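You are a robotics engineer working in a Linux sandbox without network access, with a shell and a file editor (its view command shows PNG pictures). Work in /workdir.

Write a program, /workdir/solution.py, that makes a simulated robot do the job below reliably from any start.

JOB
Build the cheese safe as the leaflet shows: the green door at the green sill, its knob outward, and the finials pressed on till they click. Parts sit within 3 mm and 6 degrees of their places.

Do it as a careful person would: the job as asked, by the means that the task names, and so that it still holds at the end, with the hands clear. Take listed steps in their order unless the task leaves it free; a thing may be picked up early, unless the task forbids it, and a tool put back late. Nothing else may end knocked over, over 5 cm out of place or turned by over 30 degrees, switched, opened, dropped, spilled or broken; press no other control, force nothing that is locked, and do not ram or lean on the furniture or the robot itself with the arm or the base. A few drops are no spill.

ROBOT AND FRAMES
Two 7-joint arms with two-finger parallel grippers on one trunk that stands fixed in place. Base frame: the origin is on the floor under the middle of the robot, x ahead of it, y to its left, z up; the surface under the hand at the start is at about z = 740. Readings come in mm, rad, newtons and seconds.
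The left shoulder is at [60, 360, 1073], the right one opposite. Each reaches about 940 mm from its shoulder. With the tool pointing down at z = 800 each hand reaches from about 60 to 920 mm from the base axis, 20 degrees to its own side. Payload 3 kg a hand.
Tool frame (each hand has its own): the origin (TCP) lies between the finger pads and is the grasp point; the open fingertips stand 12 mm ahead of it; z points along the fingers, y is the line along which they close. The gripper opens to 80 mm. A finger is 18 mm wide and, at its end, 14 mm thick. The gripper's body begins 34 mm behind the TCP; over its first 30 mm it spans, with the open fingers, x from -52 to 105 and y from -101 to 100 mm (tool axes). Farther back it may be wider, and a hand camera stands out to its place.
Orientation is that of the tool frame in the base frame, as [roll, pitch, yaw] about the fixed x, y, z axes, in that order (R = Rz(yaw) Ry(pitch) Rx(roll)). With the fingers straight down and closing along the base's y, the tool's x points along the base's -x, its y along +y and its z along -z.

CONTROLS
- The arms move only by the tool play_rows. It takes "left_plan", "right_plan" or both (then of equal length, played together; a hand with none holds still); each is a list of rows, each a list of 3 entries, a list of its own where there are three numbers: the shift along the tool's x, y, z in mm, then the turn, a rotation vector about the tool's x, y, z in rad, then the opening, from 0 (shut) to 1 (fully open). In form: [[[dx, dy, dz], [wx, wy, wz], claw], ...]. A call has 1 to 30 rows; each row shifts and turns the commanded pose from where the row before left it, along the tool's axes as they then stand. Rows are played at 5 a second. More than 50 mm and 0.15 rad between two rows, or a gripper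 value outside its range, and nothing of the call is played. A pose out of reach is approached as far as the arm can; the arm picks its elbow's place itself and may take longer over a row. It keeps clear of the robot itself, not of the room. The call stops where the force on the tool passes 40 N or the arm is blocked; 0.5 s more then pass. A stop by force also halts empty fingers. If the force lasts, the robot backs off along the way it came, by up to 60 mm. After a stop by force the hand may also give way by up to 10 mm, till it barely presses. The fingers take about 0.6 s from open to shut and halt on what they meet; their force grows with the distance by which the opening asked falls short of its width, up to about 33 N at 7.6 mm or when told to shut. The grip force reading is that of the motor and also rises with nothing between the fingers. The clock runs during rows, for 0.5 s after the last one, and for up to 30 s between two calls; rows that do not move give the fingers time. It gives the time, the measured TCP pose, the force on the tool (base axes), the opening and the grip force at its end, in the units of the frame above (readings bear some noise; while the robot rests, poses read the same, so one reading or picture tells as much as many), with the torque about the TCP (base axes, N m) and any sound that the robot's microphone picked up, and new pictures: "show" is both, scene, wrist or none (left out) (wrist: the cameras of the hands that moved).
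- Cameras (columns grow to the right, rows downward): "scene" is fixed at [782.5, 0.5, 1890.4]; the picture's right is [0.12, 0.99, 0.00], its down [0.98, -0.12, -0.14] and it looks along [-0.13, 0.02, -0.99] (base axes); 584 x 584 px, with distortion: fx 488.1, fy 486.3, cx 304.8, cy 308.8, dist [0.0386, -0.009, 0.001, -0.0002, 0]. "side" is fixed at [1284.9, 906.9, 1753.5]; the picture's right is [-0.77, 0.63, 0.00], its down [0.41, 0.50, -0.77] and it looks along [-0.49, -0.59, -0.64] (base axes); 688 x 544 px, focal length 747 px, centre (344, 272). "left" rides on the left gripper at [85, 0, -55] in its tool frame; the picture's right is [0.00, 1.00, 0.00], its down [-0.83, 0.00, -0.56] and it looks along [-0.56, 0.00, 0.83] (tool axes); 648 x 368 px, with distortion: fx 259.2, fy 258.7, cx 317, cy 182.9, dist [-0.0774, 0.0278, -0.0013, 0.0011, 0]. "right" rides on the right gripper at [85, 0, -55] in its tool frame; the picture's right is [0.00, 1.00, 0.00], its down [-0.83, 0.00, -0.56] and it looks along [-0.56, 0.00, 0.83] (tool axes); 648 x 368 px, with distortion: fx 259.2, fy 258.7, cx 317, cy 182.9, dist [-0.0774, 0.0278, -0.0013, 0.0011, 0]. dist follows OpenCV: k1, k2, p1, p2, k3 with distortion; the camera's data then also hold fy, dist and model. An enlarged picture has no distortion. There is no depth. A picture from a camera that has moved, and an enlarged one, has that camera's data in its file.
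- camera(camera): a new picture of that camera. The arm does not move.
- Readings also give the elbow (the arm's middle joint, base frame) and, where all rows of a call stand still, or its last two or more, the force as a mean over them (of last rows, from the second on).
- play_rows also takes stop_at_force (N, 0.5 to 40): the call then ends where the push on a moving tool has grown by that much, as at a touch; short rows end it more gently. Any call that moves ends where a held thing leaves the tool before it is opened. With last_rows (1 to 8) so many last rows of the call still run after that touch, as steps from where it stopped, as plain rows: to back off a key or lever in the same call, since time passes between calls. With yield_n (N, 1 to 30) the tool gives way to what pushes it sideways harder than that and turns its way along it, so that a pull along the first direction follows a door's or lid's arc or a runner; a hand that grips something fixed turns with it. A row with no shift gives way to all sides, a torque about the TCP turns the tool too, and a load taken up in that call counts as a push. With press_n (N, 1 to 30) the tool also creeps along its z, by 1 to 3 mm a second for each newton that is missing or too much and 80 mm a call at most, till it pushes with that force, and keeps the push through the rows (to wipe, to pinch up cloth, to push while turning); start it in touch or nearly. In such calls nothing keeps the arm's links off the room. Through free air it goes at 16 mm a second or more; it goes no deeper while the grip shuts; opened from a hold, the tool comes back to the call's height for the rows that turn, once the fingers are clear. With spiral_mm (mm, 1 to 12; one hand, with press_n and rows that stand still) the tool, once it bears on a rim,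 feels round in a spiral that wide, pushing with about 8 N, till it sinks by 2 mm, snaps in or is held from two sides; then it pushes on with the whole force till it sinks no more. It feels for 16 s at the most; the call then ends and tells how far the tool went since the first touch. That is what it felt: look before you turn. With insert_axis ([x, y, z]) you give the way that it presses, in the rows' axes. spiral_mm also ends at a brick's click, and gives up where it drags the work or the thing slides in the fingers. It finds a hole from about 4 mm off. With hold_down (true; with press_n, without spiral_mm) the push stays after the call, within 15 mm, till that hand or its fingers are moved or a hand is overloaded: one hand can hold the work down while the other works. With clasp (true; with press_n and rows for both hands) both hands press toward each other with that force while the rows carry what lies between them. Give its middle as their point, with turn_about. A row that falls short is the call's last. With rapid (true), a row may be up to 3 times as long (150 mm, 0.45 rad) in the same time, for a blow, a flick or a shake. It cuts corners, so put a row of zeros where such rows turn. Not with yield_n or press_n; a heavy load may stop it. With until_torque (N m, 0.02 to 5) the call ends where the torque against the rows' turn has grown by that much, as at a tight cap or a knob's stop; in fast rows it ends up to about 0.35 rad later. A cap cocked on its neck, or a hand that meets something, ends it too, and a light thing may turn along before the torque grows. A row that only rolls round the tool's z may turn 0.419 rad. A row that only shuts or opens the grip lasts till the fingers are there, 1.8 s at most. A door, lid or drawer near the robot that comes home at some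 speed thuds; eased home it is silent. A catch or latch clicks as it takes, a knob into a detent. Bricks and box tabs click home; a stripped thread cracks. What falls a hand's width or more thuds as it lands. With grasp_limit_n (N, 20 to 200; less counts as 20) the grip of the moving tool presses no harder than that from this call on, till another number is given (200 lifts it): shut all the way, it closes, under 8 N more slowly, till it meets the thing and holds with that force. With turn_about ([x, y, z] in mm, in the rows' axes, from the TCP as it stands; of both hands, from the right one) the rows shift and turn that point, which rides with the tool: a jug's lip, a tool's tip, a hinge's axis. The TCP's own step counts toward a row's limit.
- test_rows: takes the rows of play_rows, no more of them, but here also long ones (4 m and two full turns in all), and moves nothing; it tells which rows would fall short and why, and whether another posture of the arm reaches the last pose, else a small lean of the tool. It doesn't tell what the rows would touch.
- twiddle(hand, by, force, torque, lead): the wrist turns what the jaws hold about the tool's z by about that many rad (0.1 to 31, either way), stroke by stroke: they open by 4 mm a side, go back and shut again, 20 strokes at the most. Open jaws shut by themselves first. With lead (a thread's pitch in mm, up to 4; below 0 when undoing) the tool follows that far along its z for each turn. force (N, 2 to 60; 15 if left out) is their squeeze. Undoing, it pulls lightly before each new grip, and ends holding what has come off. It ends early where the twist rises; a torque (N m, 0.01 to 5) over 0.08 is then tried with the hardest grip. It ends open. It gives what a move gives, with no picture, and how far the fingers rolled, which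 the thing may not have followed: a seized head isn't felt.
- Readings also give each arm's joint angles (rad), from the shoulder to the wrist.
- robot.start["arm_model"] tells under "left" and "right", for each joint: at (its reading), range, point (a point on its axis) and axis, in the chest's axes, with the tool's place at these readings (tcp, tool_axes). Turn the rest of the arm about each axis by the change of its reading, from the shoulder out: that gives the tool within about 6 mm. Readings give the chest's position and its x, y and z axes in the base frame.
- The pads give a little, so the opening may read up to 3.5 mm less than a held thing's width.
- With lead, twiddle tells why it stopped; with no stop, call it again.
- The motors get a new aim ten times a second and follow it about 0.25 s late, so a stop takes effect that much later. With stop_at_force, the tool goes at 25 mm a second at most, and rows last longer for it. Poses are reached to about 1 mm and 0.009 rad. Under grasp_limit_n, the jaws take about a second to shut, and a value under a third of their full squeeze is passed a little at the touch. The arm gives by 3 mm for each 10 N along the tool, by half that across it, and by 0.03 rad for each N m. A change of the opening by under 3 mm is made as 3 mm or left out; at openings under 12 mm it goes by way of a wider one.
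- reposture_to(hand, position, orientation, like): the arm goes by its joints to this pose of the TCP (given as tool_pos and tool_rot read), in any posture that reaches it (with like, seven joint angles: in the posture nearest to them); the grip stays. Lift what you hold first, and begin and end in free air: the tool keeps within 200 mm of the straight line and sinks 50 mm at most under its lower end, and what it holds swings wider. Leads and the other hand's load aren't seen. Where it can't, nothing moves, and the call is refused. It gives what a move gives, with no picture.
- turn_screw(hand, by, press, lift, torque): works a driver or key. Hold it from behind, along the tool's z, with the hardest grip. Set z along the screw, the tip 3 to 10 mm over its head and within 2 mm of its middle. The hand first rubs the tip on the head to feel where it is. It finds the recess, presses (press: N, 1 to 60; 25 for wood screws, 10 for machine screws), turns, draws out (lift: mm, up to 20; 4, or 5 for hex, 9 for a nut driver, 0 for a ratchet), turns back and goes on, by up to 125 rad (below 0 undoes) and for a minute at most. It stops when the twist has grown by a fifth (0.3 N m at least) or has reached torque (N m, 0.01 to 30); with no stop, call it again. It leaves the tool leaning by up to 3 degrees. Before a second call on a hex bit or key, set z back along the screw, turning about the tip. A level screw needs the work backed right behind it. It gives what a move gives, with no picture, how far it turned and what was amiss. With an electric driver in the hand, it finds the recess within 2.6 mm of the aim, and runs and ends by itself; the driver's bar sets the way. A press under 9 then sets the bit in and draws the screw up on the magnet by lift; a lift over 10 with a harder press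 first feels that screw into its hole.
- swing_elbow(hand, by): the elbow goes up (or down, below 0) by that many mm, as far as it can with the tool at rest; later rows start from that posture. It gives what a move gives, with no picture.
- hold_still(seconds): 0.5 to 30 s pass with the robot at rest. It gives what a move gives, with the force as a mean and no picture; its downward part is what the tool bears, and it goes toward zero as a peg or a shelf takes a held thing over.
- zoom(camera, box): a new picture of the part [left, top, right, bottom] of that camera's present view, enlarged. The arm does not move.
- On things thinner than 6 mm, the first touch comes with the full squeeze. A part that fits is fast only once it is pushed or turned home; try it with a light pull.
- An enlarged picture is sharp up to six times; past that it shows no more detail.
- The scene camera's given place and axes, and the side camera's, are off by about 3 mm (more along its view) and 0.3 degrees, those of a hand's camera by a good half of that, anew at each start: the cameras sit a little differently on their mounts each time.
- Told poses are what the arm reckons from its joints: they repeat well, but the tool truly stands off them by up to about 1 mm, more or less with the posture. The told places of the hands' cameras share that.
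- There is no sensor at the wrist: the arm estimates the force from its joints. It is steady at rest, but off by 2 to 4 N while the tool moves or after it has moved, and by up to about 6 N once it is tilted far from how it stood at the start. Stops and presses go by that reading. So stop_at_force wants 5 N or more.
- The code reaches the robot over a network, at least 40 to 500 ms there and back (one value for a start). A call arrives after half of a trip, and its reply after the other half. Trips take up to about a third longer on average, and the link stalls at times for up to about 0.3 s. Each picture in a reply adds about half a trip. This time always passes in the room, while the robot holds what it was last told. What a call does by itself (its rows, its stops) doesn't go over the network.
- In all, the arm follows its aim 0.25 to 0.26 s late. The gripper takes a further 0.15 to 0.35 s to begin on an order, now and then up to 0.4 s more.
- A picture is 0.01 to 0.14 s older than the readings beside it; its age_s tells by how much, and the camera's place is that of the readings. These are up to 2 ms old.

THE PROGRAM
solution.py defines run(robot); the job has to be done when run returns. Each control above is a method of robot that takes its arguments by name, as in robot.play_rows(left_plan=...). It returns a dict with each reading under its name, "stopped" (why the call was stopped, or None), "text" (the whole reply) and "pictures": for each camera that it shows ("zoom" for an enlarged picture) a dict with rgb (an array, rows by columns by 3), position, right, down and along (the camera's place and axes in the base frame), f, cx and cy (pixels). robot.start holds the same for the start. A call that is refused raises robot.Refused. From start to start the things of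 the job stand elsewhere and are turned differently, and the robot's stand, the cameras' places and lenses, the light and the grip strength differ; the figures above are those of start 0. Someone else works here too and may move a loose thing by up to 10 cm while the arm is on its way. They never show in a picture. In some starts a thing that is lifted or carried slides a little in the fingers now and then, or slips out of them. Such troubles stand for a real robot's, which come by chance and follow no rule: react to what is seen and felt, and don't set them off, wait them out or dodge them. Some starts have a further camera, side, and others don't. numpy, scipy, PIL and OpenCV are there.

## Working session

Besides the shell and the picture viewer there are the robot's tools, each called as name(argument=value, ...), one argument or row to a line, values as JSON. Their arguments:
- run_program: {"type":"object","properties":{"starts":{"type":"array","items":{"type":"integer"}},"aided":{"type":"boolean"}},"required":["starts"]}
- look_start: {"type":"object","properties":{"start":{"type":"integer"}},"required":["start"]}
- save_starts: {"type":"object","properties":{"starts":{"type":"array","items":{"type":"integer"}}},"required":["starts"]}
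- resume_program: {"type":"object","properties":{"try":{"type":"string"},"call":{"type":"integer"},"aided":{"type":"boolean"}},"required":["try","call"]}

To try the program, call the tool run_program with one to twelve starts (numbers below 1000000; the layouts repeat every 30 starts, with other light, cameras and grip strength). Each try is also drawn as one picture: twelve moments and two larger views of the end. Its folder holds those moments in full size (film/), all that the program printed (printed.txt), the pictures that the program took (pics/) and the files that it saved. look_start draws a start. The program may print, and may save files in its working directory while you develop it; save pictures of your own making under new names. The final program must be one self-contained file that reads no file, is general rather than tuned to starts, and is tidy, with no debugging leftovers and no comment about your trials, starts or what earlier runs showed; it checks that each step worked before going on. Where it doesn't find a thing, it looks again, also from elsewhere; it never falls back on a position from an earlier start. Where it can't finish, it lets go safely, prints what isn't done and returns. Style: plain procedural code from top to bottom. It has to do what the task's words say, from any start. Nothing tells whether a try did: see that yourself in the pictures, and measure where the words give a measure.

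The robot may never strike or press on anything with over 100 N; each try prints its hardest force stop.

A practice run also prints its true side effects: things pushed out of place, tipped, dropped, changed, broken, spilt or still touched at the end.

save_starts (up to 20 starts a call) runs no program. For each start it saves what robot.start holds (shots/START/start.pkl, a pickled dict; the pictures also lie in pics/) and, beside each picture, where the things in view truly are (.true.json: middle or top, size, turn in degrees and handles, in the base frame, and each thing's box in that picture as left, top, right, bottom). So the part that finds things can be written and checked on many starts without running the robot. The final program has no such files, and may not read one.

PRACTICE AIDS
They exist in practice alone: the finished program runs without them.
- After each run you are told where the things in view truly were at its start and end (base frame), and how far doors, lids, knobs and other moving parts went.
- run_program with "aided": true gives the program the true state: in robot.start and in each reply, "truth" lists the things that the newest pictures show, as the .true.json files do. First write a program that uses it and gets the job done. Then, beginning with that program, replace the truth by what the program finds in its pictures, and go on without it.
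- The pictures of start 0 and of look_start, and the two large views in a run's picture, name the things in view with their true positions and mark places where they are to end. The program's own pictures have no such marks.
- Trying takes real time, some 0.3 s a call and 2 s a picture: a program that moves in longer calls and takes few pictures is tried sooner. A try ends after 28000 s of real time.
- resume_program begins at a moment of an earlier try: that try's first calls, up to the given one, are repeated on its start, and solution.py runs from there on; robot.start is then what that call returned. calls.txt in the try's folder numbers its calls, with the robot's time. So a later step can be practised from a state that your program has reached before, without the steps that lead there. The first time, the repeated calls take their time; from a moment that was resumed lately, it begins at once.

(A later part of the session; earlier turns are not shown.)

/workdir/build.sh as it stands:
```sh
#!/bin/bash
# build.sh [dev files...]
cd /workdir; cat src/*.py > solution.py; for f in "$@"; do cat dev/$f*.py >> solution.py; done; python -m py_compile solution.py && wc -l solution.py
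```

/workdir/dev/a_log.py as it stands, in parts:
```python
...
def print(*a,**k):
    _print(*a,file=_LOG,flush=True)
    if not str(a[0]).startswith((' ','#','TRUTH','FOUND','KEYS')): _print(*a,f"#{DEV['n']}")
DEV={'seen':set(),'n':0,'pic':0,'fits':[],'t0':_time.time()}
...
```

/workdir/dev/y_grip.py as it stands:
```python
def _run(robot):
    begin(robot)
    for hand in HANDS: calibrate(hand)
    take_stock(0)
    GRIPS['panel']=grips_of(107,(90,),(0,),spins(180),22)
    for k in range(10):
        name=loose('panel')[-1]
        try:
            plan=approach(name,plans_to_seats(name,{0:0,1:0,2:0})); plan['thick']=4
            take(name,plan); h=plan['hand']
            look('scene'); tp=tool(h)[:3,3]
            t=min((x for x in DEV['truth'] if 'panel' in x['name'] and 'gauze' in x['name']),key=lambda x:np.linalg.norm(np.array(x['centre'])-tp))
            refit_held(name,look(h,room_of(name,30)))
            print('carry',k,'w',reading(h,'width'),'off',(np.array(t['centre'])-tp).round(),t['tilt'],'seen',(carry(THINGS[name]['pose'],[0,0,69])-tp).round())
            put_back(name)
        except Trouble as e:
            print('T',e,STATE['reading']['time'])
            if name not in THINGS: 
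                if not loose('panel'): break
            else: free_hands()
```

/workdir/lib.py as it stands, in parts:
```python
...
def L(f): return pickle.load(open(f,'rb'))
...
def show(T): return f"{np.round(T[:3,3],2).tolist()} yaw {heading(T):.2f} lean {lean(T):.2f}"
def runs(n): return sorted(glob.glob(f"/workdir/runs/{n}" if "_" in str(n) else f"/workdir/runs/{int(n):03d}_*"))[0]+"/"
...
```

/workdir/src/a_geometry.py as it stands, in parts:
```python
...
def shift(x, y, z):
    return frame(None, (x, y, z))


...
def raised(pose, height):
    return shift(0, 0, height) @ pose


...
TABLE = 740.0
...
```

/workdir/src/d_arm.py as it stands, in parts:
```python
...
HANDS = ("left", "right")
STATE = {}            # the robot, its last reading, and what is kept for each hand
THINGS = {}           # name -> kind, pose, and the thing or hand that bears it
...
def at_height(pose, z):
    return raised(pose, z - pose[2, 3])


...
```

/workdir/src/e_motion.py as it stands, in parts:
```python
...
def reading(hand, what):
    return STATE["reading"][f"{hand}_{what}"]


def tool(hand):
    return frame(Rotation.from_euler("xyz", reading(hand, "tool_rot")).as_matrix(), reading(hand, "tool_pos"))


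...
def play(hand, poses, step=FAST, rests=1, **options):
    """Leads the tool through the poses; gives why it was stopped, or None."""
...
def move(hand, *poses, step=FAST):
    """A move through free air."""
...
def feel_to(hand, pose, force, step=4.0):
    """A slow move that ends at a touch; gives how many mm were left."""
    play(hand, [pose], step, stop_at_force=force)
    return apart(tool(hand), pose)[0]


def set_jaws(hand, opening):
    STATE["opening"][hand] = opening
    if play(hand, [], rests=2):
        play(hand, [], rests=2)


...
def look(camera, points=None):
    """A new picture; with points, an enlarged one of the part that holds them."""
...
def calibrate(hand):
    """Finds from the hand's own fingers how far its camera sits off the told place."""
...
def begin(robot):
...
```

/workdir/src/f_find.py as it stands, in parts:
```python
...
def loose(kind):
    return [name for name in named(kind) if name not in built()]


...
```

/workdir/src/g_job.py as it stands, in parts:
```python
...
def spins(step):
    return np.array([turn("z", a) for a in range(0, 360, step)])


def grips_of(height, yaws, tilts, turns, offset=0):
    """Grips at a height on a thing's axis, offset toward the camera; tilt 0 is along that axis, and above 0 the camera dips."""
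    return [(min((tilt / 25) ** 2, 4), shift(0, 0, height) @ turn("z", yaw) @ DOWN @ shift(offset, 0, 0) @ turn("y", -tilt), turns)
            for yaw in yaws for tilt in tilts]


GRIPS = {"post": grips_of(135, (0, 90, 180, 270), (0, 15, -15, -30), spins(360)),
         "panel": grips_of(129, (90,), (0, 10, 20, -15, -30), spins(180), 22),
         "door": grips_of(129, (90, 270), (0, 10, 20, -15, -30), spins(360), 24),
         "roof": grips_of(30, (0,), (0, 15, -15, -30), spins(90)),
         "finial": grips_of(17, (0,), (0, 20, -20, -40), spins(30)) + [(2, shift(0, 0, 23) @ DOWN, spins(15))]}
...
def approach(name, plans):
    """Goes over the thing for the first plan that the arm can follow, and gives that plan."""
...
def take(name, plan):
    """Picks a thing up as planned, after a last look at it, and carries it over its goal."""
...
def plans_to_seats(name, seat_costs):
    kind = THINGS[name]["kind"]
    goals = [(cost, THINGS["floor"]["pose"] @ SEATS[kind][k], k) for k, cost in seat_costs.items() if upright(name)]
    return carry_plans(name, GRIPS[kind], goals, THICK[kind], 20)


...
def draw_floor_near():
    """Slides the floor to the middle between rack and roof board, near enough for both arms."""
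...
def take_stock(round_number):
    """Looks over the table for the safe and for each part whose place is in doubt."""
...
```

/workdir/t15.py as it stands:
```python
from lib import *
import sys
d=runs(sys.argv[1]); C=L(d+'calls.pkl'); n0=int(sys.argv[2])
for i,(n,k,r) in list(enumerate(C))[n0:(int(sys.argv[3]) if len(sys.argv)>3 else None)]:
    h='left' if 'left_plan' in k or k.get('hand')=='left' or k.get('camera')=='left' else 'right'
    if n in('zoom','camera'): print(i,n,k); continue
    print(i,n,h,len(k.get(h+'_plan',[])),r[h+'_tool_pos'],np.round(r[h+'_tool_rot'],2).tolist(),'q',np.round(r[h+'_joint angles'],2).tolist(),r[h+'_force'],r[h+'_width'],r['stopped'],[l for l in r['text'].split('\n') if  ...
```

View /workdir/start0/pics/000_side.png

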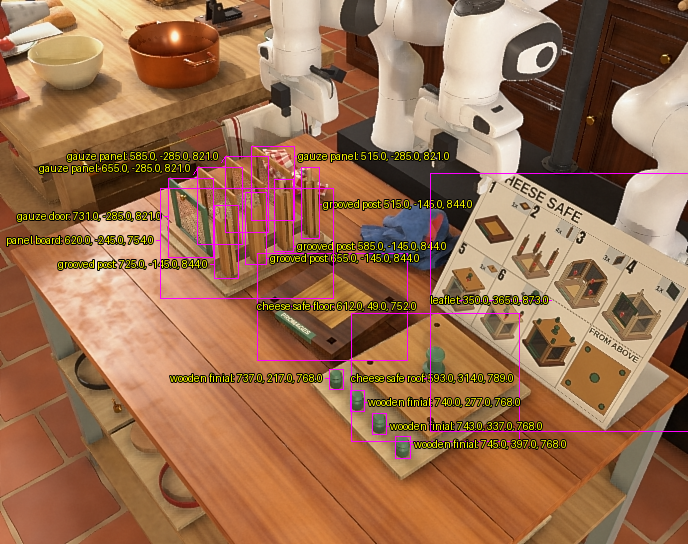

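```bash
cd /workdir && sed -i 's/grips_of(107,/grips_of(112,/' dev/y_grip.py && ./build.sh a c y && cat > t24.py <<'E'
from lib import *
import lib
T,arm=L(runs('019_start18')+'things1.pkl'); THINGS.update(T); STATE.update(arm=arm,dice=np.random.default_rng(0),setbacks=0)
print({n:show(t['pose']) for n,t in THINGS.items()})
for h in (109,112,116):
    GRIPS['panel']=grips_of(h,(90,),(0,),spins(180),22)
    p=next(plans_to_seats(loose('panel')[-1],{0:0,1:0,2:0}),None); print(h,p and p['cost'])
E
python t24.py
```

```text
1718 solution.py
{'floor': '[606.16, 79.32, 764.0] yaw -179.36 lean 0.00', 'roof': '[587.77, 358.19, 762.0] yaw -0.04 lean 0.00', 'rack': '[620.13, -194.69, 740.0] yaw -0.06 lean 0.00', 'board': '[617.0, 357.96, 740.0] yaw -0.31 lean 0.00', 'leaflet': '[350.77, 414.71, 740.0] yaw 0.16 lean 0.00', 'post 1': '[527.06, -1.57, 764.0] yaw 0.64 lean 0.00', 'panel 1': '[515.09, -234.58, 752.0] yaw -0.06 lean 0.00', 'post 2': '[685.26, 160.21, 764.0] yaw -179.36 lean 0.00', 'panel 2': '[585.09, -234.65, 752.0] yaw -0.06 lean 0.00', 'post 3': '[525.27, 158.42, 764.0] yaw -89.36 lean 0.00', 'post 4': '[687.05, 0.22, 764.0] yaw 90.64 lean 0.00', 'door': '[725.09, -234.8, 752.0] yaw -0.06 lean 0.00', 'finial 1': '[708.13, 552.79, 750.32] yaw -139.89 lean 89.78', 'finial 2': '[643.87, 539.03, 751.02] yaw 31.22 lean 90.26', 'finial 3': '[738.0, 390.0, 748.0] yaw 0.00 lean 0.00', 'finial 4': '[738.0, 450.0, 748.0] yaw 0.00 lean 0.00'}
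109 1.5874361827801395
112 1.1396648174358484
116 0.9228265916038498
```

run_program(
  starts=[0,6],
  aided=true,
)

```text
start 0: the program ran to its end; ended at 159 s after 102 calls; force stops 0; side effects: none; picture: runs/021_start0/film.png
truly, at the start (base frame, mm): cheese safe floor middle [612.0, 49.0, 752.0], turned 96.0 degrees; grooved post middle [725.0, -145.0, 844.0], turned 90.0 degrees; grooved post middle [655.0, -145.0, 844.0], turned 180.0 degrees; grooved post middle [585.0, -145.0, 844.0], turned 90.0 degrees; grooved post middle [515.0, -145.0, 844.0], turned 0.0 degrees; gauze door middle [731.0, -285.0, 821.0], turned 90.0 degrees; gauze panel middle [655.0, -285.0, 821.0], turned 90.0 degrees; gauze panel middle [585.0, -285.0, 821.0], turned 90.0 degrees; gauze panel middle [515.0, -285.0, 821.0], turned 90.0 degrees; cheese safe roof middle [593.0, 314.0, 789.0], turned 87.0 degrees; wooden finial middle [737.0, 217.0, 768.0], turned 87.0 degrees; wooden finial middle [740.0, 277.0, 768.0], turned 87.0 degrees; wooden finial middle [743.0, 337.0, 768.0], turned 87.0 degrees; wooden finial middle [745.0, 397.0, 768.0], turned 87.0 degrees; panel board middle [620.0, -245.0, 754.0], turned 90.0 degrees; leaflet middle [350.0, 365.0, 873.0], turned 90.0 degrees
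truly, at the end (base frame, mm): cheese safe floor middle [612.0, 49.0, 752.0], turned 96.0 degrees; grooved post middle [725.0, -145.0, 844.0], turned 90.0 degrees; grooved post middle [655.0, -145.0, 844.0], turned 180.0 degrees; grooved post middle [585.0, -145.0, 844.0], turned 90.0 degrees; grooved post middle [515.0, -145.0, 844.0], turned 0.0 degrees; gauze door middle [737.0, -285.0, 820.0], turned 90.0 degrees; gauze panel middle [654.0, -320.0, 777.0], turned 90.0 degrees; gauze panel middle [578.0, -285.0, 821.0], turned 90.0 degrees; gauze panel middle [515.0, -285.0, 821.0], turned 90.0 degrees; cheese safe roof middle [593.0, 314.0, 789.0], turned 87.0 degrees; wooden finial middle [737.0, 217.0, 768.0], turned 87.0 degrees; wooden finial middle [740.0, 277.0, 768.0], turned 87.0 degrees; wooden finial middle [743.0, 337.0, 768.0], turned 87.0 degrees; wooden finial middle [745.0, 397.0, 768.0], turned 87.0 degrees; panel board middle [620.0, -245.0, 754.0], turned 90.0 degrees; checked napkin middle [402.0, -384.0, 765.0], its own corners [[380.0, -382.0, 752.0], [381.0, -269.0, 744.0], [400.0, -497.0, 772.0], [367.0, -445.0, 740.0]], 19% lying open
carry 0 w 2.1 off [ -3.  22. -43.] 0 seen [ -4.  21. -42.] #29
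T the panel 3 is not where it was 80.8 #42
T the panel 3 is not where it was 89.3 #49
T the panel 3 slipped out of the fingers 106.4 #60
T the panel 2 is not where it was 112.2 #65
T the panel 2 is not where it was 120.6 #72
T the panel 2 is not where it was 129.2 #79
T the panel 2 is not where it was 138.0 #86
T the panel 2 is not where it was 146.4 #93
T the panel 2 is not where it was 155.0 #100
calls 102 sim 158.8 real 141 #102

start 6: the program ran to its end; ended at 336 s after 213 calls; force stops 0; side effects: none; picture: runs/021_start6/film.png
truly, at the start (base frame, mm): cheese safe floor middle [698.0, 83.0, 752.0], turned -3.0 degrees; grooved post middle [725.0, -95.0, 844.0], turned 90.0 degrees; grooved post middle [655.0, -95.0, 844.0], turned 180.0 degrees; grooved post middle [585.0, -95.0, 844.0], turned 90.0 degrees; grooved post middle [515.0, -95.0, 844.0], turned 0.0 degrees; gauze door middle [731.0, -235.0, 821.0], turned 90.0 degrees; gauze panel middle [655.0, -235.0, 821.0], turned 90.0 degrees; gauze panel middle [585.0, -235.0, 821.0], turned 90.0 degrees; gauze panel middle [515.0, -235.0, 821.0], turned 90.0 degrees; cheese safe roof middle [589.0, 347.0, 789.0], turned 93.0 degrees; wooden finial middle [743.0, 219.0, 756.0], turned -84.0 degrees; wooden finial middle [752.0, 286.0, 764.0], turned -48.0 degrees; wooden finial middle [735.0, 386.0, 768.0], turned 93.0 degrees; wooden finial middle [731.0, 446.0, 768.0], turned 93.0 degrees; leaflet middle [343.0, 420.0, 873.0], turned 90.0 degrees; panel board middle [620.0, -195.0, 754.0], turned 90.0 degrees
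truly, at the end (base frame, mm): cheese safe floor middle [698.0, 83.0, 752.0], turned -3.0 degrees; grooved post middle [725.0, -95.0, 844.0], turned 90.0 degrees; grooved post middle [655.0, -95.0, 844.0], turned -180.0 degrees; grooved post middle [585.0, -95.0, 844.0], turned 90.0 degrees; grooved post middle [515.0, -95.0, 844.0], turned 0.0 degrees; gauze door middle [731.0, -235.0, 821.0], turned 90.0 degrees; gauze panel middle [655.0, -234.0, 829.0], turned 90.0 degrees; gauze panel middle [585.0, -235.0, 821.0], turned 90.0 degrees; gauze panel middle [515.0, -235.0, 821.0], turned 90.0 degrees; cheese safe roof middle [589.0, 347.0, 789.0], turned 93.0 degrees; wooden finial middle [743.0, 219.0, 756.0], turned -84.0 degrees; wooden finial middle [752.0, 286.0, 764.0], turned -48.0 degrees; wooden finial middle [735.0, 386.0, 768.0], turned 93.0 degrees; wooden finial middle [731.0, 446.0, 768.0], turned 93.0 degrees; panel board middle [620.0, -195.0, 754.0], turned 90.0 degrees; checked napkin middle [402.0, -334.0, 765.0], its own corners [[380.0, -332.0, 752.0], [381.0, -219.0, 744.0], [400.0, -447.0, 772.0], [367.0, -395.0, 740.0]], 19% lying open
carry 0 w 2.1 off [  2.  25. -43.] 0 seen [  2.  20. -44.] #29
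T the panel 3 is not where it was 83.2 #43
SLID panel #58 s0.66 d[-2.2, -0.2, 0.9] r[0.1, -4.4, 0.1] #58
carry 2 w 2.1 off [  2.  33. -40.] 7 seen [  2.  27. -42.] #58
carry 3 w 2.1 off [  2.  22. -43.] 0 seen [  2.  19. -44.] #80
carry 4 w 2.1 off [  1.  21. -42.] 0 seen [  1.  16. -44.] #103
SLID panel #177 s0.65 d[-2.9, -0.2, 0.7] r[0.1, -4.5, 0.1] #177
carry 5 w 2.1 off [  2.  33. -39.] 7 seen [  2.  28. -42.] #177
T the panel 3 is not where it was 308.0 #190
T the panel 3 is not where it was 315.9 #197
T the panel 3 is not where it was 324.0 #204
T the panel 3 is not where it was 332.2 #211
calls 213 sim 335.9 real 399 #213
```

```bash
cd /workdir && tail -n +8 runs/021_start0/log.txt | cut -c1-260 | head -70
```

```text
    find board (0.4, '')
    find leaflet (0.32, 0.71)
FOUND floor [610.5, 48.3, 764.0] y6.0 l0.0; roof [592.9, 312.1, 762.0] y87.6 l0.0; rack [617.9, -245.9, 740.0] y-0.6 l0.0; board [623.1, 309.6, 740.0] y-2.6 l0.0; leaflet [351.2, 365.7, 740.0] y-0.1 l0.0; finial 1 [738.0, 216.0, 748.0] y0.0 l0.0; finial 2 [744
      true#18 napkin [402, -384, 765] 0
#19 t42 plan panel 3: right c0.7 to 1 tilt 0/0 yaw 89/96 q[0.0, 0.1, 0.0, 1.9, -0.0, 1.1, -1.5] w6
    fit2 panel [8] s0.46 d[0.7, 1.1, 0.4] r[-0.0, 0.0, 0.6] -> [653.2, -285.1, 752.4] y-0.0 l0.0
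      true#27 t-shirt [348, 4, 772] 0
      true#29 panel [531, 39, 1034] 96
    fit3 panelH [10] s0.77 d[1.3, 1.4, -1.2] r[-0.2, -0.3, 0.1] -> [529.5, 39.5, 966.0] y5.9 l0.7
carry 0 w 2.1 off [ -3.  22. -43.] 0 seen [ -4.  21. -42.]
    #34 r [655.5, -305.7, 863.8] F[0.1, 0.0, -1.4] w2.1 {'stop_at_force': 8} | stopped in row 8 (right hand): TOUCH
    #35 r [655.1, -305.7, 863.8] F[2.1, 0.1, -2.2] w2.1 {'stop_at_force': 6} | stopped in row 3 (right hand): TOUCH
#40 t78 plan panel 3: right c0.6 to 1 tilt 0/0 yaw 90/96 q[0.0, 0.1, 0.0, 1.9, -0.0, 1.1, -1.5] w6
      true#42 panel [666, -297, 874] 89 t14
    fit4 panel [11] s0.09 d[4.6, 1.2, 0.1] r[-0.0, -0.0, -0.4] -> [657.9, -283.2, 753.2] y-0.5 l0.4
T the panel 3 is not where it was 80.8
#47 t87 plan panel 3: right c0.6 to 1 tilt 0/0 yaw 90/96 q[0.0, 0.1, 0.0, 1.9, -0.0, 1.1, -1.5] w6
      true#49 panel [666, -298, 874] 88 t14
    fit5 panel [12] s0.11 d[5.1, 0.4, -0.1] r[-0.0, -0.0, -0.2] -> [658.4, -284.0, 753.0] y-0.3 l0.4
T the panel 3 is not where it was 89.3
      true#50 panel [633, -321, 811] 91 t53; panel [578, -285, 821] 90 t7
      true#51 door [737, -285, 820] 90 t7; panel [654, -320, 777] 90 t85
#54 t96 plan panel 3: right c0.6 to 1 tilt 0/0 yaw 90/96 q[0.0, 0.1, 0.0, 1.9, -0.0, 1.1, -1.5] w6
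    fit6 panel [13] s0.29 d[-1.0, -2.2, 0.1] r[0.0, -0.0, -0.8] -> [652.3, -286.6, 753.2] y-0.9 l0.4
T the panel 3 slipped out of the fingers 106.4
#63 t110 plan panel 2: right c0.7 to 1 tilt 0/0 yaw 89/96 q[0.1, -0.1, 0.0, 2.1, 0.0, 1.1, -1.5] w6
    fit7 panel [14] s0.20 d[-3.9, -4.3, -0.2] r[0.0, -0.0, 1.5] -> [578.6, -289.8, 751.8] y0.9 l0.0
T the panel 2 is not where it was 112.2
#70 t118 plan panel 2: right c0.7 to 1 tilt 0/0 yaw 89/96 q[0.1, -0.1, 0.0, 2.1, 0.0, 1.1, -1.5] w6
    fit8 panel [15] s0.18 d[-4.0, 1.9, 0.3] r[-0.0, -0.0, 2.0] -> [578.5, -283.6, 752.3] y1.4 l0.0
T the panel 2 is not where it was 120.6
#77 t127 plan panel 2: right c0.7 to 1 tilt 0/0 yaw 89/96 q[0.1, -0.1, 0.0, 2.1, 0.0, 1.1, -1.5] w6
    fit9 panel [16] s0.23 d[-3.3, -1.2, -0.0] r[0.0, 0.0, 1.7] -> [579.2, -286.7, 752.0] y1.1 l0.0
T the panel 2 is not where it was 129.2
#84 t136 plan panel 2: right c0.7 to 1 tilt 0/0 yaw 89/96 q[0.1, -0.1, 0.0, 2.1, 0.0, 1.1, -1.5] w6
    fit10 panel [17] s0.09 d[-6.1, -2.6, 0.0] r[0.0, -0.0, 0.1] -> [576.4, -288.1, 752.0] y-0.5 l0.0
T the panel 2 is not where it was 138.0
#91 t144 plan panel 2: right c0.7 to 1 tilt 0/0 yaw 89/96 q[0.1, -0.1, 0.0, 2.1, 0.0, 1.1, -1.5] w6
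    fit11 panel [18] s0.12 d[-5.8, 1.2, -0.0] r[-0.0, -0.0, 0.3] -> [576.7, -284.3, 752.0] y-0.3 l0.0
T the panel 2 is not where it was 146.4
#98 t153 plan panel 2: right c0.7 to 1 tilt 0/0 yaw 89/96 q[0.1, -0.1, 0.0, 2.1, 0.0, 1.1, -1.5] w6
    fit12 panel [19] s0.16 d[-3.2, -3.8, -0.2] r[0.0, 0.0, 3.1] -> [579.3, -289.3, 751.8] y2.6 l0.0
T the panel 2 is not where it was 155.0
calls 102 sim 158.8 real 141
```

```bash
cd /workdir && tail -n +12 runs/021_start6/log.txt | cut -c1-200 | grep -v TOUCH | head -90
```

```text
      true#20 napkin [402, -334, 765] 0
    fit2 panel [8] s0.43 d[-0.4, -0.3, -0.5] r[-0.0, -0.0, -0.4] -> [654.5, -236.5, 751.5] y-0.5 l0.0
      true#27 t-shirt [348, 54, 772] 0
    fit3 panelH [10] s0.73 d[0.4, -0.5, 0.9] r[0.0, 1.5, 0.1] -> [618.4, 83.7, 961.4] y-3.5 l1.6
carry 0 w 2.1 off [  2.  25. -43.] 0 seen [  2.  20. -44.]
#41 t81 plan panel 3: right c0.5 to 2 tilt 1/0 yaw 89/87 q[0.1, 0.2, 0.1, 1.9, -0.0, 1.1, -1.4] w6
    fit4 panel [11] s0.27 d[-0.0, -1.8, 0.4] r[0.0, 0.0, 0.1] -> [655.5, -239.0, 756.3] y-0.4 l0.6
T the panel 3 is not where it was 83.2
#48 t89 plan panel 3: right c0.5 to 2 tilt 1/0 yaw 89/87 q[0.1, 0.2, 0.1, 1.9, -0.0, 1.1, -1.4] w6
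    fit5 panel [12] s0.29 d[0.2, -1.7, 0.2] r[0.0, 0.0, 0.3] -> [655.6, -238.9, 756.0] y-0.3 l0.6
      true#58 panel [620, 97, 1035] 87 t7
    fit6 panelH [14] s0.66 d[-2.2, -0.2, 0.9] r[0.1, -4.4, 0.1] -> [620.1, 98.0, 964.0] y-3.3 l4.4
SLID panel #58 s0.66 d[-2.2, -0.2, 0.9] r[0.1, -4.4, 0.1]
carry 2 w 2.1 off [  2.  33. -40.] 7 seen [  2.  27. -42.]
#70 t127 plan panel 3: right c0.7 to 2 tilt 0/0 yaw 90/87 q[0.1, 0.2, 0.1, 1.9, -0.0, 1.1, -1.4] w6
    fit7 panel [15] s0.48 d[0.1, 3.5, -0.7] r[-0.0, 0.0, -0.2] -> [656.2, -237.3, 751.4] y-0.2 l0.5
    fit8 panelH [17] s0.75 d[2.0, -0.3, 0.6] r[0.1, 0.9, 0.1] -> [618.1, 82.7, 963.4] y-3.4 l0.9
carry 3 w 2.1 off [  2.  22. -43.] 0 seen [  2.  19. -44.]
#93 t165 plan panel 3: right c0.7 to 2 tilt 1/0 yaw 90/87 q[0.1, 0.2, 0.1, 1.9, -0.0, 1.1, -1.4] w6
    fit9 panel [18] s0.40 d[-0.0, 5.2, -0.0] r[-0.0, -0.0, -0.1] -> [656.3, -230.7, 752.0] y-0.2 l0.6
      true#103 panel [618, 84, 1033] 87
    fit10 panelH [20] s0.69 d[4.6, 0.2, 0.4] r[-0.0, 1.4, 0.1] -> [617.6, 79.0, 962.4] y-3.4 l1.4
carry 4 w 2.1 off [  1.  21. -42.] 0 seen [  1.  16. -44.]
#167 t270 plan panel 3: right c0.5 to 2 tilt 0/0 yaw 90/87 q[0.1, 0.2, 0.1, 1.9, -0.0, 1.1, -1.4] w6
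    fit11 panel [21] s0.30 d[-0.5, -1.3, -0.1] r[0.0, 0.0, 0.1] -> [655.3, -238.3, 755.9] y-0.1 l0.3
    fit12 panelH [23] s0.65 d[-2.9, -0.2, 0.7] r[0.1, -4.5, 0.1] -> [618.7, 98.7, 965.4] y-3.3 l4.7
SLID panel #177 s0.65 d[-2.9, -0.2, 0.7] r[0.1, -4.5, 0.1]
carry 5 w 2.1 off [  2.  33. -39.] 7 seen [  2.  28. -42.]
#188 t306 plan panel 3: right c0.4 to 2 tilt 0/0 yaw 90/87 q[0.1, 0.2, 0.1, 1.9, -0.0, 1.1, -1.4] w6
    fit13 panel [24] s0.24 d[-0.1, -3.5, -0.7] r[0.0, 0.0, -0.0] -> [654.8, -241.7, 759.6] y-0.3 l0.4
T the panel 3 is not where it was 308.0
#195 t314 plan panel 3: right c0.4 to 2 tilt 0/0 yaw 90/87 q[0.1, 0.2, 0.1, 1.9, -0.0, 1.1, -1.4] w6
    fit14 panel [25] s0.12 d[-0.2, 2.2, 0.3] r[-0.0, 0.0, -0.1] -> [654.7, -236.0, 760.6] y-0.3 l0.4
T the panel 3 is not where it was 315.9
#202 t322 plan panel 3: right c0.4 to 2 tilt 0/0 yaw 90/87 q[0.1, 0.2, 0.1, 1.9, -0.0, 1.1, -1.4] w6
    fit15 panel [26] s0.19 d[-0.0, -3.5, -0.4] r[0.0, 0.0, -0.0] -> [654.9, -241.8, 759.9] y-0.3 l0.4
T the panel 3 is not where it was 324.0
#209 t330 plan panel 3: right c0.4 to 2 tilt 0/0 yaw 90/87 q[0.1, 0.2, 0.1, 1.9, -0.0, 1.1, -1.4] w6
    fit16 panel [27] s0.21 d[-0.3, -3.1, -0.7] r[0.0, 0.0, -0.1] -> [654.6, -241.4, 759.6] y-0.3 l0.4
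T the panel 3 is not where it was 332.2
calls 213 sim 335.9 real 399
```

```bash
cd /workdir && python t15.py 021_start0 19 42 | cut -c1-260; python t15.py 021_start6 28 44 | cut -c1-260
```

```text
19 zoom {'camera': 'right', 'box': [262, 47, 370, 352]}
20 play_rows right 3 [652.5, -307.1, 911.7] [3.14, 0.0, -1.57] q [0.03, 0.35, 0.06, 2.04, -0.03, 0.76, -1.46] [0.7, 0.5, -0.8] 25.9 None []
21 play_rows right 13 [652.1, -306.8, 863.8] [3.14, 0.0, -1.57] q [0.03, 0.44, 0.06, 2.05, -0.04, 0.66, -1.45] [0.7, 0.8, -0.7] 25.9 None []
22 play_rows right 2 [652.5, -306.7, 863.8] [3.14, 0.0, -1.57] q [0.03, 0.43, 0.06, 2.05, -0.04, 0.66, -1.45] [2.7, 0.7, -1.3] 2.1 None []
23 play_rows right 6 [652.1, -307.0, 889.0] [3.14, 0.0, -1.57] q [0.03, 0.39, 0.06, 2.05, -0.04, 0.71, -1.45] [1.3, 0.8, -2.0] 2.1 None []
24 play_rows right 6 [652.8, -307.2, 1076.5] [3.14, 0.0, -1.58] q [0.01, 0.14, 0.08, 1.87, -0.01, 1.13, -1.47] [1.2, 1.0, -1.4] 2.1 None []
25 play_rows right 15 [533.6, 17.8, 1076.6] [3.14, 0.01, -1.47] q [0.34, 0.18, 0.35, 1.84, -0.06, 1.13, -0.96] [1.5, 0.7, -2.3] 2.1 None []
26 camera {'camera': 'scene'}
27 zoom {'camera': 'right', 'box': [0, 21, 648, 368]}
28 play_rows right 16 [652.5, -308.4, 1075.6] [3.14, 0.0, -1.58] q [0.0, 0.14, 0.09, 1.88, -0.01, 1.12, -1.47] [1.4, 1.4, -1.8] 2.1 None []
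29 play_rows right 8 [653.4, -305.4, 907.6] [-3.14, -0.0, -1.57] q [0.01, 0.35, 0.08, 2.04, -0.04, 0.74, -1.45] [1.9, 1.1, -1.8] 2.1 None []
30 play_rows right 7 [653.4, -305.9, 884.5] [-3.14, -0.0, -1.57] q [0.04, 0.4, 0.05, 2.05, -0.03, 0.7, -1.46] [1.9, 0.1, -2.0] 2.1 None []
31 play_rows right 2 [654.2, -305.7, 884.4] [-3.14, -0.0, -1.57] q [0.04, 0.4, 0.05, 2.04, -0.03, 0.7, -1.46] [1.8, 0.6, -1.9] 2.1 None []
32 play_rows right 9 [655.5, -305.7, 863.8] [-3.14, 0.0, -1.57] q [0.04, 0.44, 0.05, 2.04, -0.04, 0.66, -1.46] [0.1, 0.0, -1.4] 2.1 stopped in row 8 (right hand): the force on the tool changed by as much as was asked; the commanded pose now lies on the row's l
33 play_rows right 5 [655.1, -305.7, 863.8] [-3.14, 0.0, -1.57] q [0.04, 0.44, 0.05, 2.04, -0.04, 0.66, -1.46] [2.1, 0.1, -2.2] 2.1 stopped in row 3 (right hand): the force on the tool changed by as much as was asked; the commanded pose now lies on the row's l
34 play_rows right 2 [655.0, -305.7, 863.8] [-3.14, 0.0, -1.57] q [0.04, 0.44, 0.05, 2.04, -0.04, 0.66, -1.46] [1.9, 0.2, -2.5] 16.1 None []
35 play_rows right 6 [654.3, -305.5, 903.6] [-3.14, 0.0, -1.57] q [0.04, 0.36, 0.06, 2.04, -0.03, 0.74, -1.46] [0.3, 0.4, -1.3] 16.1 None []
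36 play_rows right 5 [653.6, -305.2, 1070.4] [-3.14, 0.0, -1.57] q [0.03, 0.14, 0.07, 1.88, -0.01, 1.11, -1.47] [0.7, 1.8, -2.7] 25.9 None []
37 reposture_to right 0 [653.4, -307.1, 1070.0] [-3.14, 0.0, -1.57] q [0.02, 0.14, 0.07, 1.89, -0.01, 1.11, -1.47] [1.0, 1.5, -2.2] 25.9 None []
38 play_rows right 7 [652.9, -306.3, 923.1] [3.13, 0.01, -1.57] q [0.02, 0.33, 0.07, 2.03, -0.02, 0.79, -1.47] [1.0, 0.9, -1.8] 25.9 None []
39 zoom {'camera': 'right', 'box': [262, 45, 370, 350]}
40 play_rows right 2 [652.9, -306.4, 923.0] [3.13, 0.01, -1.57] q [0.02, 0.33, 0.07, 2.03, -0.02, 0.79, -1.47] [0.9, 0.9, -1.7] 38.1 None []
41 play_rows right 6 [653.4, -306.5, 963.6] [3.13, 0.01, -1.57] q [0.02, 0.27, 0.07, 2.0, -0.01, 0.88, -1.47] [0.3, -0.3, -1.3] 38.1 None []
28 play_rows right 2 [616.3, 65.0, 1076.4] [-3.14, 0.0, -1.63] q [0.44, 0.5, 0.28, 1.38, -0.14, 1.28, -0.78] [-0.5, -0.3, -0.5] 2.1 None []
29 play_rows right 16 [654.5, -259.3, 1077.4] [-3.14, -0.0, -1.58] q [0.04, 0.16, 0.13, 1.84, -0.03, 1.14, -1.38] [-0.9, 1.5, 0.1] 2.1 None []
30 play_rows right 8 [652.5, -258.6, 909.8] [-3.13, 0.03, -1.58] q [0.08, 0.36, 0.09, 2.03, -0.01, 0.74, -1.4] [-0.7, 0.7, -1.4] 2.1 None []
31 play_rows right 7 [652.6, -258.5, 887.2] [-3.13, 0.03, -1.58] q [0.08, 0.4, 0.09, 2.04, -0.01, 0.69, -1.4] [0.3, -0.5, -0.1] 2.1 None []
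32 play_rows right 2 [653.0, -259.9, 886.6] [-3.13, 0.03, -1.58] q [0.08, 0.4, 0.09, 2.04, -0.01, 0.69, -1.4] [-0.3, 0.6, 0.2] 2.1 None []
33 play_rows right 9 [653.6, -260.1, 869.6] [-3.14, 0.03, -1.58] q [0.07, 0.44, 0.09, 2.04, -0.01, 0.66, -1.4] [-0.4, 0.7, -0.2] 2.1 stopped in row 7 (right hand): the force on the tool changed by as much as was asked; the commanded pose now lies on the row's 
34 play_rows right 6 [653.9, -259.8, 868.5] [-3.13, 0.04, -1.58] q [0.07, 0.44, 0.09, 2.03, -0.01, 0.66, -1.4] [-2.3, 1.5, 2.1] 2.1 stopped in row 3 (right hand): the force on the tool changed by as much as was asked; the commanded pose now lies on the row's l
35 play_rows right 2 [652.5, -259.4, 868.6] [-3.13, 0.03, -1.58] q [0.08, 0.44, 0.09, 2.04, -0.02, 0.66, -1.39] [-0.8, 0.9, -1.8] 15.9 None []
36 play_rows right 6 [653.3, -259.6, 908.3] [-3.14, 0.03, -1.58] q [0.07, 0.36, 0.1, 2.03, -0.01, 0.74, -1.4] [2.1, 0.4, -1.1] 15.9 None []
37 play_rows right 5 [653.3, -259.3, 1070.1] [-3.14, 0.03, -1.58] q [0.05, 0.16, 0.11, 1.87, 0.01, 1.1, -1.4] [-0.6, 0.4, -1.6] 26.1 None []
38 reposture_to right 0 [654.7, -260.4, 1070.5] [-3.13, 0.01, -1.58] q [0.06, 0.16, 0.11, 1.87, -0.01, 1.1, -1.39] [-0.6, -0.5, -0.4] 26.1 None []
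39 play_rows right 7 [653.6, -260.1, 926.0] [-3.14, 0.01, -1.58] q [0.06, 0.34, 0.11, 2.02, -0.04, 0.78, -1.37] [-0.8, 1.5, -1.3] 26.1 None []
40 zoom {'camera': 'right', 'box': [262, 43, 370, 348]}
41 play_rows right 2 [653.6, -260.0, 926.2] [-3.14, 0.01, -1.58] q [0.06, 0.34, 0.11, 2.02, -0.04, 0.78, -1.37] [-0.8, 1.6, -1.0] 38.1 None []
42 play_rows right 6 [653.6, -259.5, 966.1] [-3.14, 0.01, -1.58] q [0.06, 0.28, 0.11, 1.99, -0.03, 0.87, -1.37] [-0.9, -0.2, -0.8] 38.1 None []
43 play_rows right 4 [653.7, -259.9, 1069.6] [-3.14, 0.01, -1.59] q [0.05, 0.16, 0.12, 1.87, -0.01, 1.11, -1.38] [-0.1, 2.9, -0.1] 26.1 None []
```

```bash
cd /workdir && cat > dev/y_grip.py <<'E'
def _run(robot):
    begin(robot)
    for hand in HANDS: calibrate(hand)
    take_stock(0)
    GRIPS['panel']=grips_of(112,(90,),(0,),spins(180),0)
    name=loose('panel')[-1]
    plan=approach(name,plans_to_seats(name,{0:0,1:0,2:0})); plan['thick']=4
    take(name,plan); h=plan['hand']
    base=at_height(plan['pick'],TABLE+112); base[:2,3]=(830,0)
    THINGS[name]['on']=None
    def off():
        look('scene'); tp=tool(h)[:3,3]
        t=min((x for x in DEV['truth'] if 'panel' in x['name'] and 'gauze' in x['name']),key=lambda x:np.linalg.norm(np.array(x['centre'])-tp))
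        return (np.array(t['centre'])-tp).round().tolist(),t['tilt']
    for k in range(14):
        spot=shift(0,-200*(k%2),0)@base
        play(h,[at_height(spot,1080)])
        print('carry',k,'w',reading(h,'width'),*off())
        if reading(h,'width')<1: break
        move(h,raised(spot,30)); feel_to(h,raised(spot,-3),6)
        set_jaws(h,14); move(h,spot); set_jaws(h,0)
        play(h,[raised(spot,25)],6); play(h,[at_height(spot,1080)])
E
./build.sh a c y
```

```text
1720 solution.py
```

run_program(
  starts=[0,6,18],
  aided=true,
)

```text
start 0: the program crashed; ended at 63 s after 31 calls; force stops 0; side effects: cs panel1 is still touched; picture: runs/022_start0/film.png
truly, at the start (base frame, mm): cheese safe floor middle [612.0, 49.0, 752.0], turned 96.0 degrees; grooved post middle [725.0, -145.0, 844.0], turned 90.0 degrees; grooved post middle [655.0, -145.0, 844.0], turned 180.0 degrees; grooved post middle [585.0, -145.0, 844.0], turned 90.0 degrees; grooved post middle [515.0, -145.0, 844.0], turned 0.0 degrees; gauze door middle [731.0, -285.0, 821.0], turned 90.0 degrees; gauze panel middle [655.0, -285.0, 821.0], turned 90.0 degrees; gauze panel middle [585.0, -285.0, 821.0], turned 90.0 degrees; gauze panel middle [515.0, -285.0, 821.0], turned 90.0 degrees; cheese safe roof middle [593.0, 314.0, 789.0], turned 87.0 degrees; wooden finial middle [737.0, 217.0, 768.0], turned 87.0 degrees; wooden finial middle [740.0, 277.0, 768.0], turned 87.0 degrees; wooden finial middle [743.0, 337.0, 768.0], turned 87.0 degrees; wooden finial middle [745.0, 397.0, 768.0], turned 87.0 degrees; panel board middle [620.0, -245.0, 754.0], turned 90.0 degrees; leaflet middle [350.0, 365.0, 873.0], turned 90.0 degrees
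truly, at the end (base frame, mm): cheese safe floor middle [612.0, 49.0, 752.0], turned 96.0 degrees; grooved post middle [725.0, -145.0, 844.0], turned 90.0 degrees; grooved post middle [655.0, -145.0, 844.0], turned 180.0 degrees; grooved post middle [585.0, -145.0, 844.0], turned 90.0 degrees; grooved post middle [515.0, -145.0, 844.0], turned 0.0 degrees; gauze door middle [730.0, -285.0, 821.0], turned 90.0 degrees; gauze panel middle [757.0, 7.0, 993.0], turned 91.0 degrees; gauze panel middle [585.0, -285.0, 821.0], turned 90.0 degrees; gauze panel middle [515.0, -285.0, 821.0], turned 90.0 degrees; cheese safe roof middle [593.0, 314.0, 789.0], turned 87.0 degrees; wooden finial middle [737.0, 217.0, 768.0], turned 87.0 degrees; wooden finial middle [740.0, 277.0, 768.0], turned 87.0 degrees; wooden finial middle [743.0, 337.0, 768.0], turned 87.0 degrees; wooden finial middle [745.0, 397.0, 768.0], turned 87.0 degrees; panel board middle [620.0, -245.0, 754.0], turned 90.0 degrees; leaflet middle [350.0, 365.0, 873.0], turned 90.0 degrees
carry 0 w 2.1 [0.0, -0.0, -42.0] 0 #29
calls 31 sim 62.7 real 67 #31
Traceback (most recent call last):
  File "solution.py", line 1654, in run
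    try: _run(_Robot(robot))
         ~~~~^^^^^^^^^^^^^^^
  File "solution.py", line 1718, in _run
    move(h,raised(spot,30)); feel_to(h,raised(spot,-3),6)
    ~~~~^^^^^^^^^^^^^^^^^^^
  File "solution.py", line 879, in move
    raise Trouble(f"the {hand} hand did not get where it should: {stopped or 'it fell short'}")
<run_path>.Trouble: the right hand did not get where it should: it fell short

start 6: the program crashed; ended at 63 s after 31 calls; force stops 0; side effects: cs panel1 is still touched; picture: runs/022_start6/film.png
truly, at the start (base frame, mm): cheese safe floor middle [698.0, 83.0, 752.0], turned -3.0 degrees; grooved post middle [725.0, -95.0, 844.0], turned 90.0 degrees; grooved post middle [655.0, -95.0, 844.0], turned 180.0 degrees; grooved post middle [585.0, -95.0, 844.0], turned 90.0 degrees; grooved post middle [515.0, -95.0, 844.0], turned 0.0 degrees; gauze door middle [731.0, -235.0, 821.0], turned 90.0 degrees; gauze panel middle [655.0, -235.0, 821.0], turned 90.0 degrees; gauze panel middle [585.0, -235.0, 821.0], turned 90.0 degrees; gauze panel middle [515.0, -235.0, 821.0], turned 90.0 degrees; cheese safe roof middle [589.0, 347.0, 789.0], turned 93.0 degrees; wooden finial middle [743.0, 219.0, 756.0], turned -84.0 degrees; wooden finial middle [752.0, 286.0, 764.0], turned -48.0 degrees; wooden finial middle [735.0, 386.0, 768.0], turned 93.0 degrees; wooden finial middle [731.0, 446.0, 768.0], turned 93.0 degrees; leaflet middle [343.0, 420.0, 873.0], turned 90.0 degrees; panel board middle [620.0, -195.0, 754.0], turned 90.0 degrees
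truly, at the end (base frame, mm): cheese safe floor middle [698.0, 83.0, 752.0], turned -3.0 degrees; grooved post middle [725.0, -95.0, 844.0], turned 90.0 degrees; grooved post middle [655.0, -95.0, 844.0], turned -180.0 degrees; grooved post middle [585.0, -95.0, 844.0], turned 90.0 degrees; grooved post middle [515.0, -95.0, 844.0], turned 0.0 degrees; gauze door middle [731.0, -235.0, 821.0], turned 90.0 degrees; gauze panel middle [746.0, 32.0, 981.0], turned 89.0 degrees; gauze panel middle [585.0, -235.0, 821.0], turned 90.0 degrees; gauze panel middle [515.0, -235.0, 821.0], turned 90.0 degrees; cheese safe roof middle [589.0, 347.0, 789.0], turned 93.0 degrees; wooden finial middle [743.0, 219.0, 756.0], turned -84.0 degrees; wooden finial middle [752.0, 286.0, 764.0], turned -48.0 degrees; wooden finial middle [735.0, 386.0, 768.0], turned 93.0 degrees; wooden finial middle [731.0, 446.0, 768.0], turned 93.0 degrees; panel board middle [620.0, -195.0, 754.0], turned 90.0 degrees; leaflet middle [343.0, 420.0, 873.0], turned 90.0 degrees
carry 0 w 2.1 [1.0, 1.0, -46.0] 0 #29
calls 31 sim 62.5 real 65 #31
Traceback (most recent call last):
  File "solution.py", line 1654, in run
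    try: _run(_Robot(robot))
         ~~~~^^^^^^^^^^^^^^^
  File "solution.py", line 1718, in _run
    move(h,raised(spot,30)); feel_to(h,raised(spot,-3),6)
    ~~~~^^^^^^^^^^^^^^^^^^^
  File "solution.py", line 879, in move
    raise Trouble(f"the {hand} hand did not get where it should: {stopped or 'it fell short'}")
<run_path>.Trouble: the right hand did not get where it should: it fell short

start 18: the program crashed; ended at 32 s after 17 calls; force stops 0; side effects: none; picture: runs/022_start18/film.png
truly, at the start (base frame, mm): cheese safe floor middle [702.0, 80.0, 752.0], turned -87.0 degrees; grooved post middle [725.0, -95.0, 844.0], turned 90.0 degrees; grooved post middle [655.0, -95.0, 844.0], turned 180.0 degrees; grooved post middle [585.0, -95.0, 844.0], turned 90.0 degrees; grooved post middle [515.0, -95.0, 844.0], turned 0.0 degrees; gauze door middle [731.0, -235.0, 821.0], turned 90.0 degrees; gauze panel middle [655.0, -235.0, 821.0], turned 90.0 degrees; gauze panel middle [585.0, -235.0, 821.0], turned 90.0 degrees; gauze panel middle [515.0, -235.0, 821.0], turned 90.0 degrees; cheese safe roof middle [588.0, 358.0, 789.0], turned 90.0 degrees; wooden finial middle [742.0, 205.0, 752.0], turned -97.0 degrees; wooden finial middle [729.0, 291.0, 764.0], turned 172.0 degrees; wooden finial middle [736.0, 388.0, 768.0], turned 90.0 degrees; wooden finial middle [736.0, 448.0, 768.0], turned 90.0 degrees; panel board middle [620.0, -195.0, 754.0], turned 90.0 degrees; roof board middle [618.0, 358.0, 751.0], turned 90.0 degrees
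truly, at the end (base frame, mm): cheese safe floor middle [702.0, 80.0, 752.0], turned -87.0 degrees; grooved post middle [725.0, -95.0, 844.0], turned 90.0 degrees; grooved post middle [655.0, -95.0, 844.0], turned 180.0 degrees; grooved post middle [585.0, -95.0, 844.0], turned 90.0 degrees; grooved post middle [515.0, -95.0, 844.0], turned 0.0 degrees; gauze door middle [731.0, -235.0, 821.0], turned 90.0 degrees; gauze panel middle [655.0, -235.0, 821.0], turned 90.0 degrees; gauze panel middle [585.0, -235.0, 821.0], turned 90.0 degrees; gauze panel middle [515.0, -235.0, 821.0], turned 90.0 degrees; cheese safe roof middle [588.0, 358.0, 789.0], turned 90.0 degrees; wooden finial middle [742.0, 205.0, 752.0], turned -97.0 degrees; wooden finial middle [729.0, 291.0, 764.0], turned 172.0 degrees; wooden finial middle [736.0, 388.0, 768.0], turned 90.0 degrees; wooden finial middle [736.0, 448.0, 768.0], turned 90.0 degrees; copper jam pan middle [420.0, -810.0, 905.0], turned 90.0 degrees; leaflet middle [350.0, 415.0, 873.0], turned 90.0 degrees
calls 17 sim 31.1 real 37 #17
Traceback (most recent call last):
  File "solution.py", line 1654, in run
    try: _run(_Robot(robot))
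         ~~~~^^^^^^^^^^^^^^^
  File "solution.py", line 1705, in _run
    plan=approach(name,plans_to_seats(name,{0:0,1:0,2:0})); plan['thick']=4
  File "solution.py", line 1647, in approach
    p=_approach(name,plans)
  File "solution.py", line 1240, in approach
    raise Trouble(f"there is no way to move the {name}")
<run_path>.Trouble: there is no way to move the panel 3
```

```bash
cd /workdir && python - <<'E'
s=open('dev/y_grip.py').read()
s=s.replace("    take_stock(0)\n","    take_stock(0); draw_floor_near()\n")
s=s.replace("base=at_height(plan['pick'],TABLE+112); base[:2,3]=(830,0)","base=at_height(plan['pick'],TABLE+24+112); base[:2,3]=THINGS['floor']['pose'][:2,3]+[-20,-20]")
s=s.replace("""        spot=shift(0,-200*(k%2),0)@base
        play(h,[at_height(spot,1080)])""","""        spot=base
        play(h,[at_height(shift(-60,-60,0)@spot,1080),at_height(shift(-60,-200,0)@spot,1080),at_height(spot,1080)])""")
open('dev/y_grip.py','w').write(s)
E
./build.sh a c y
```

```text
1720 solution.py
```

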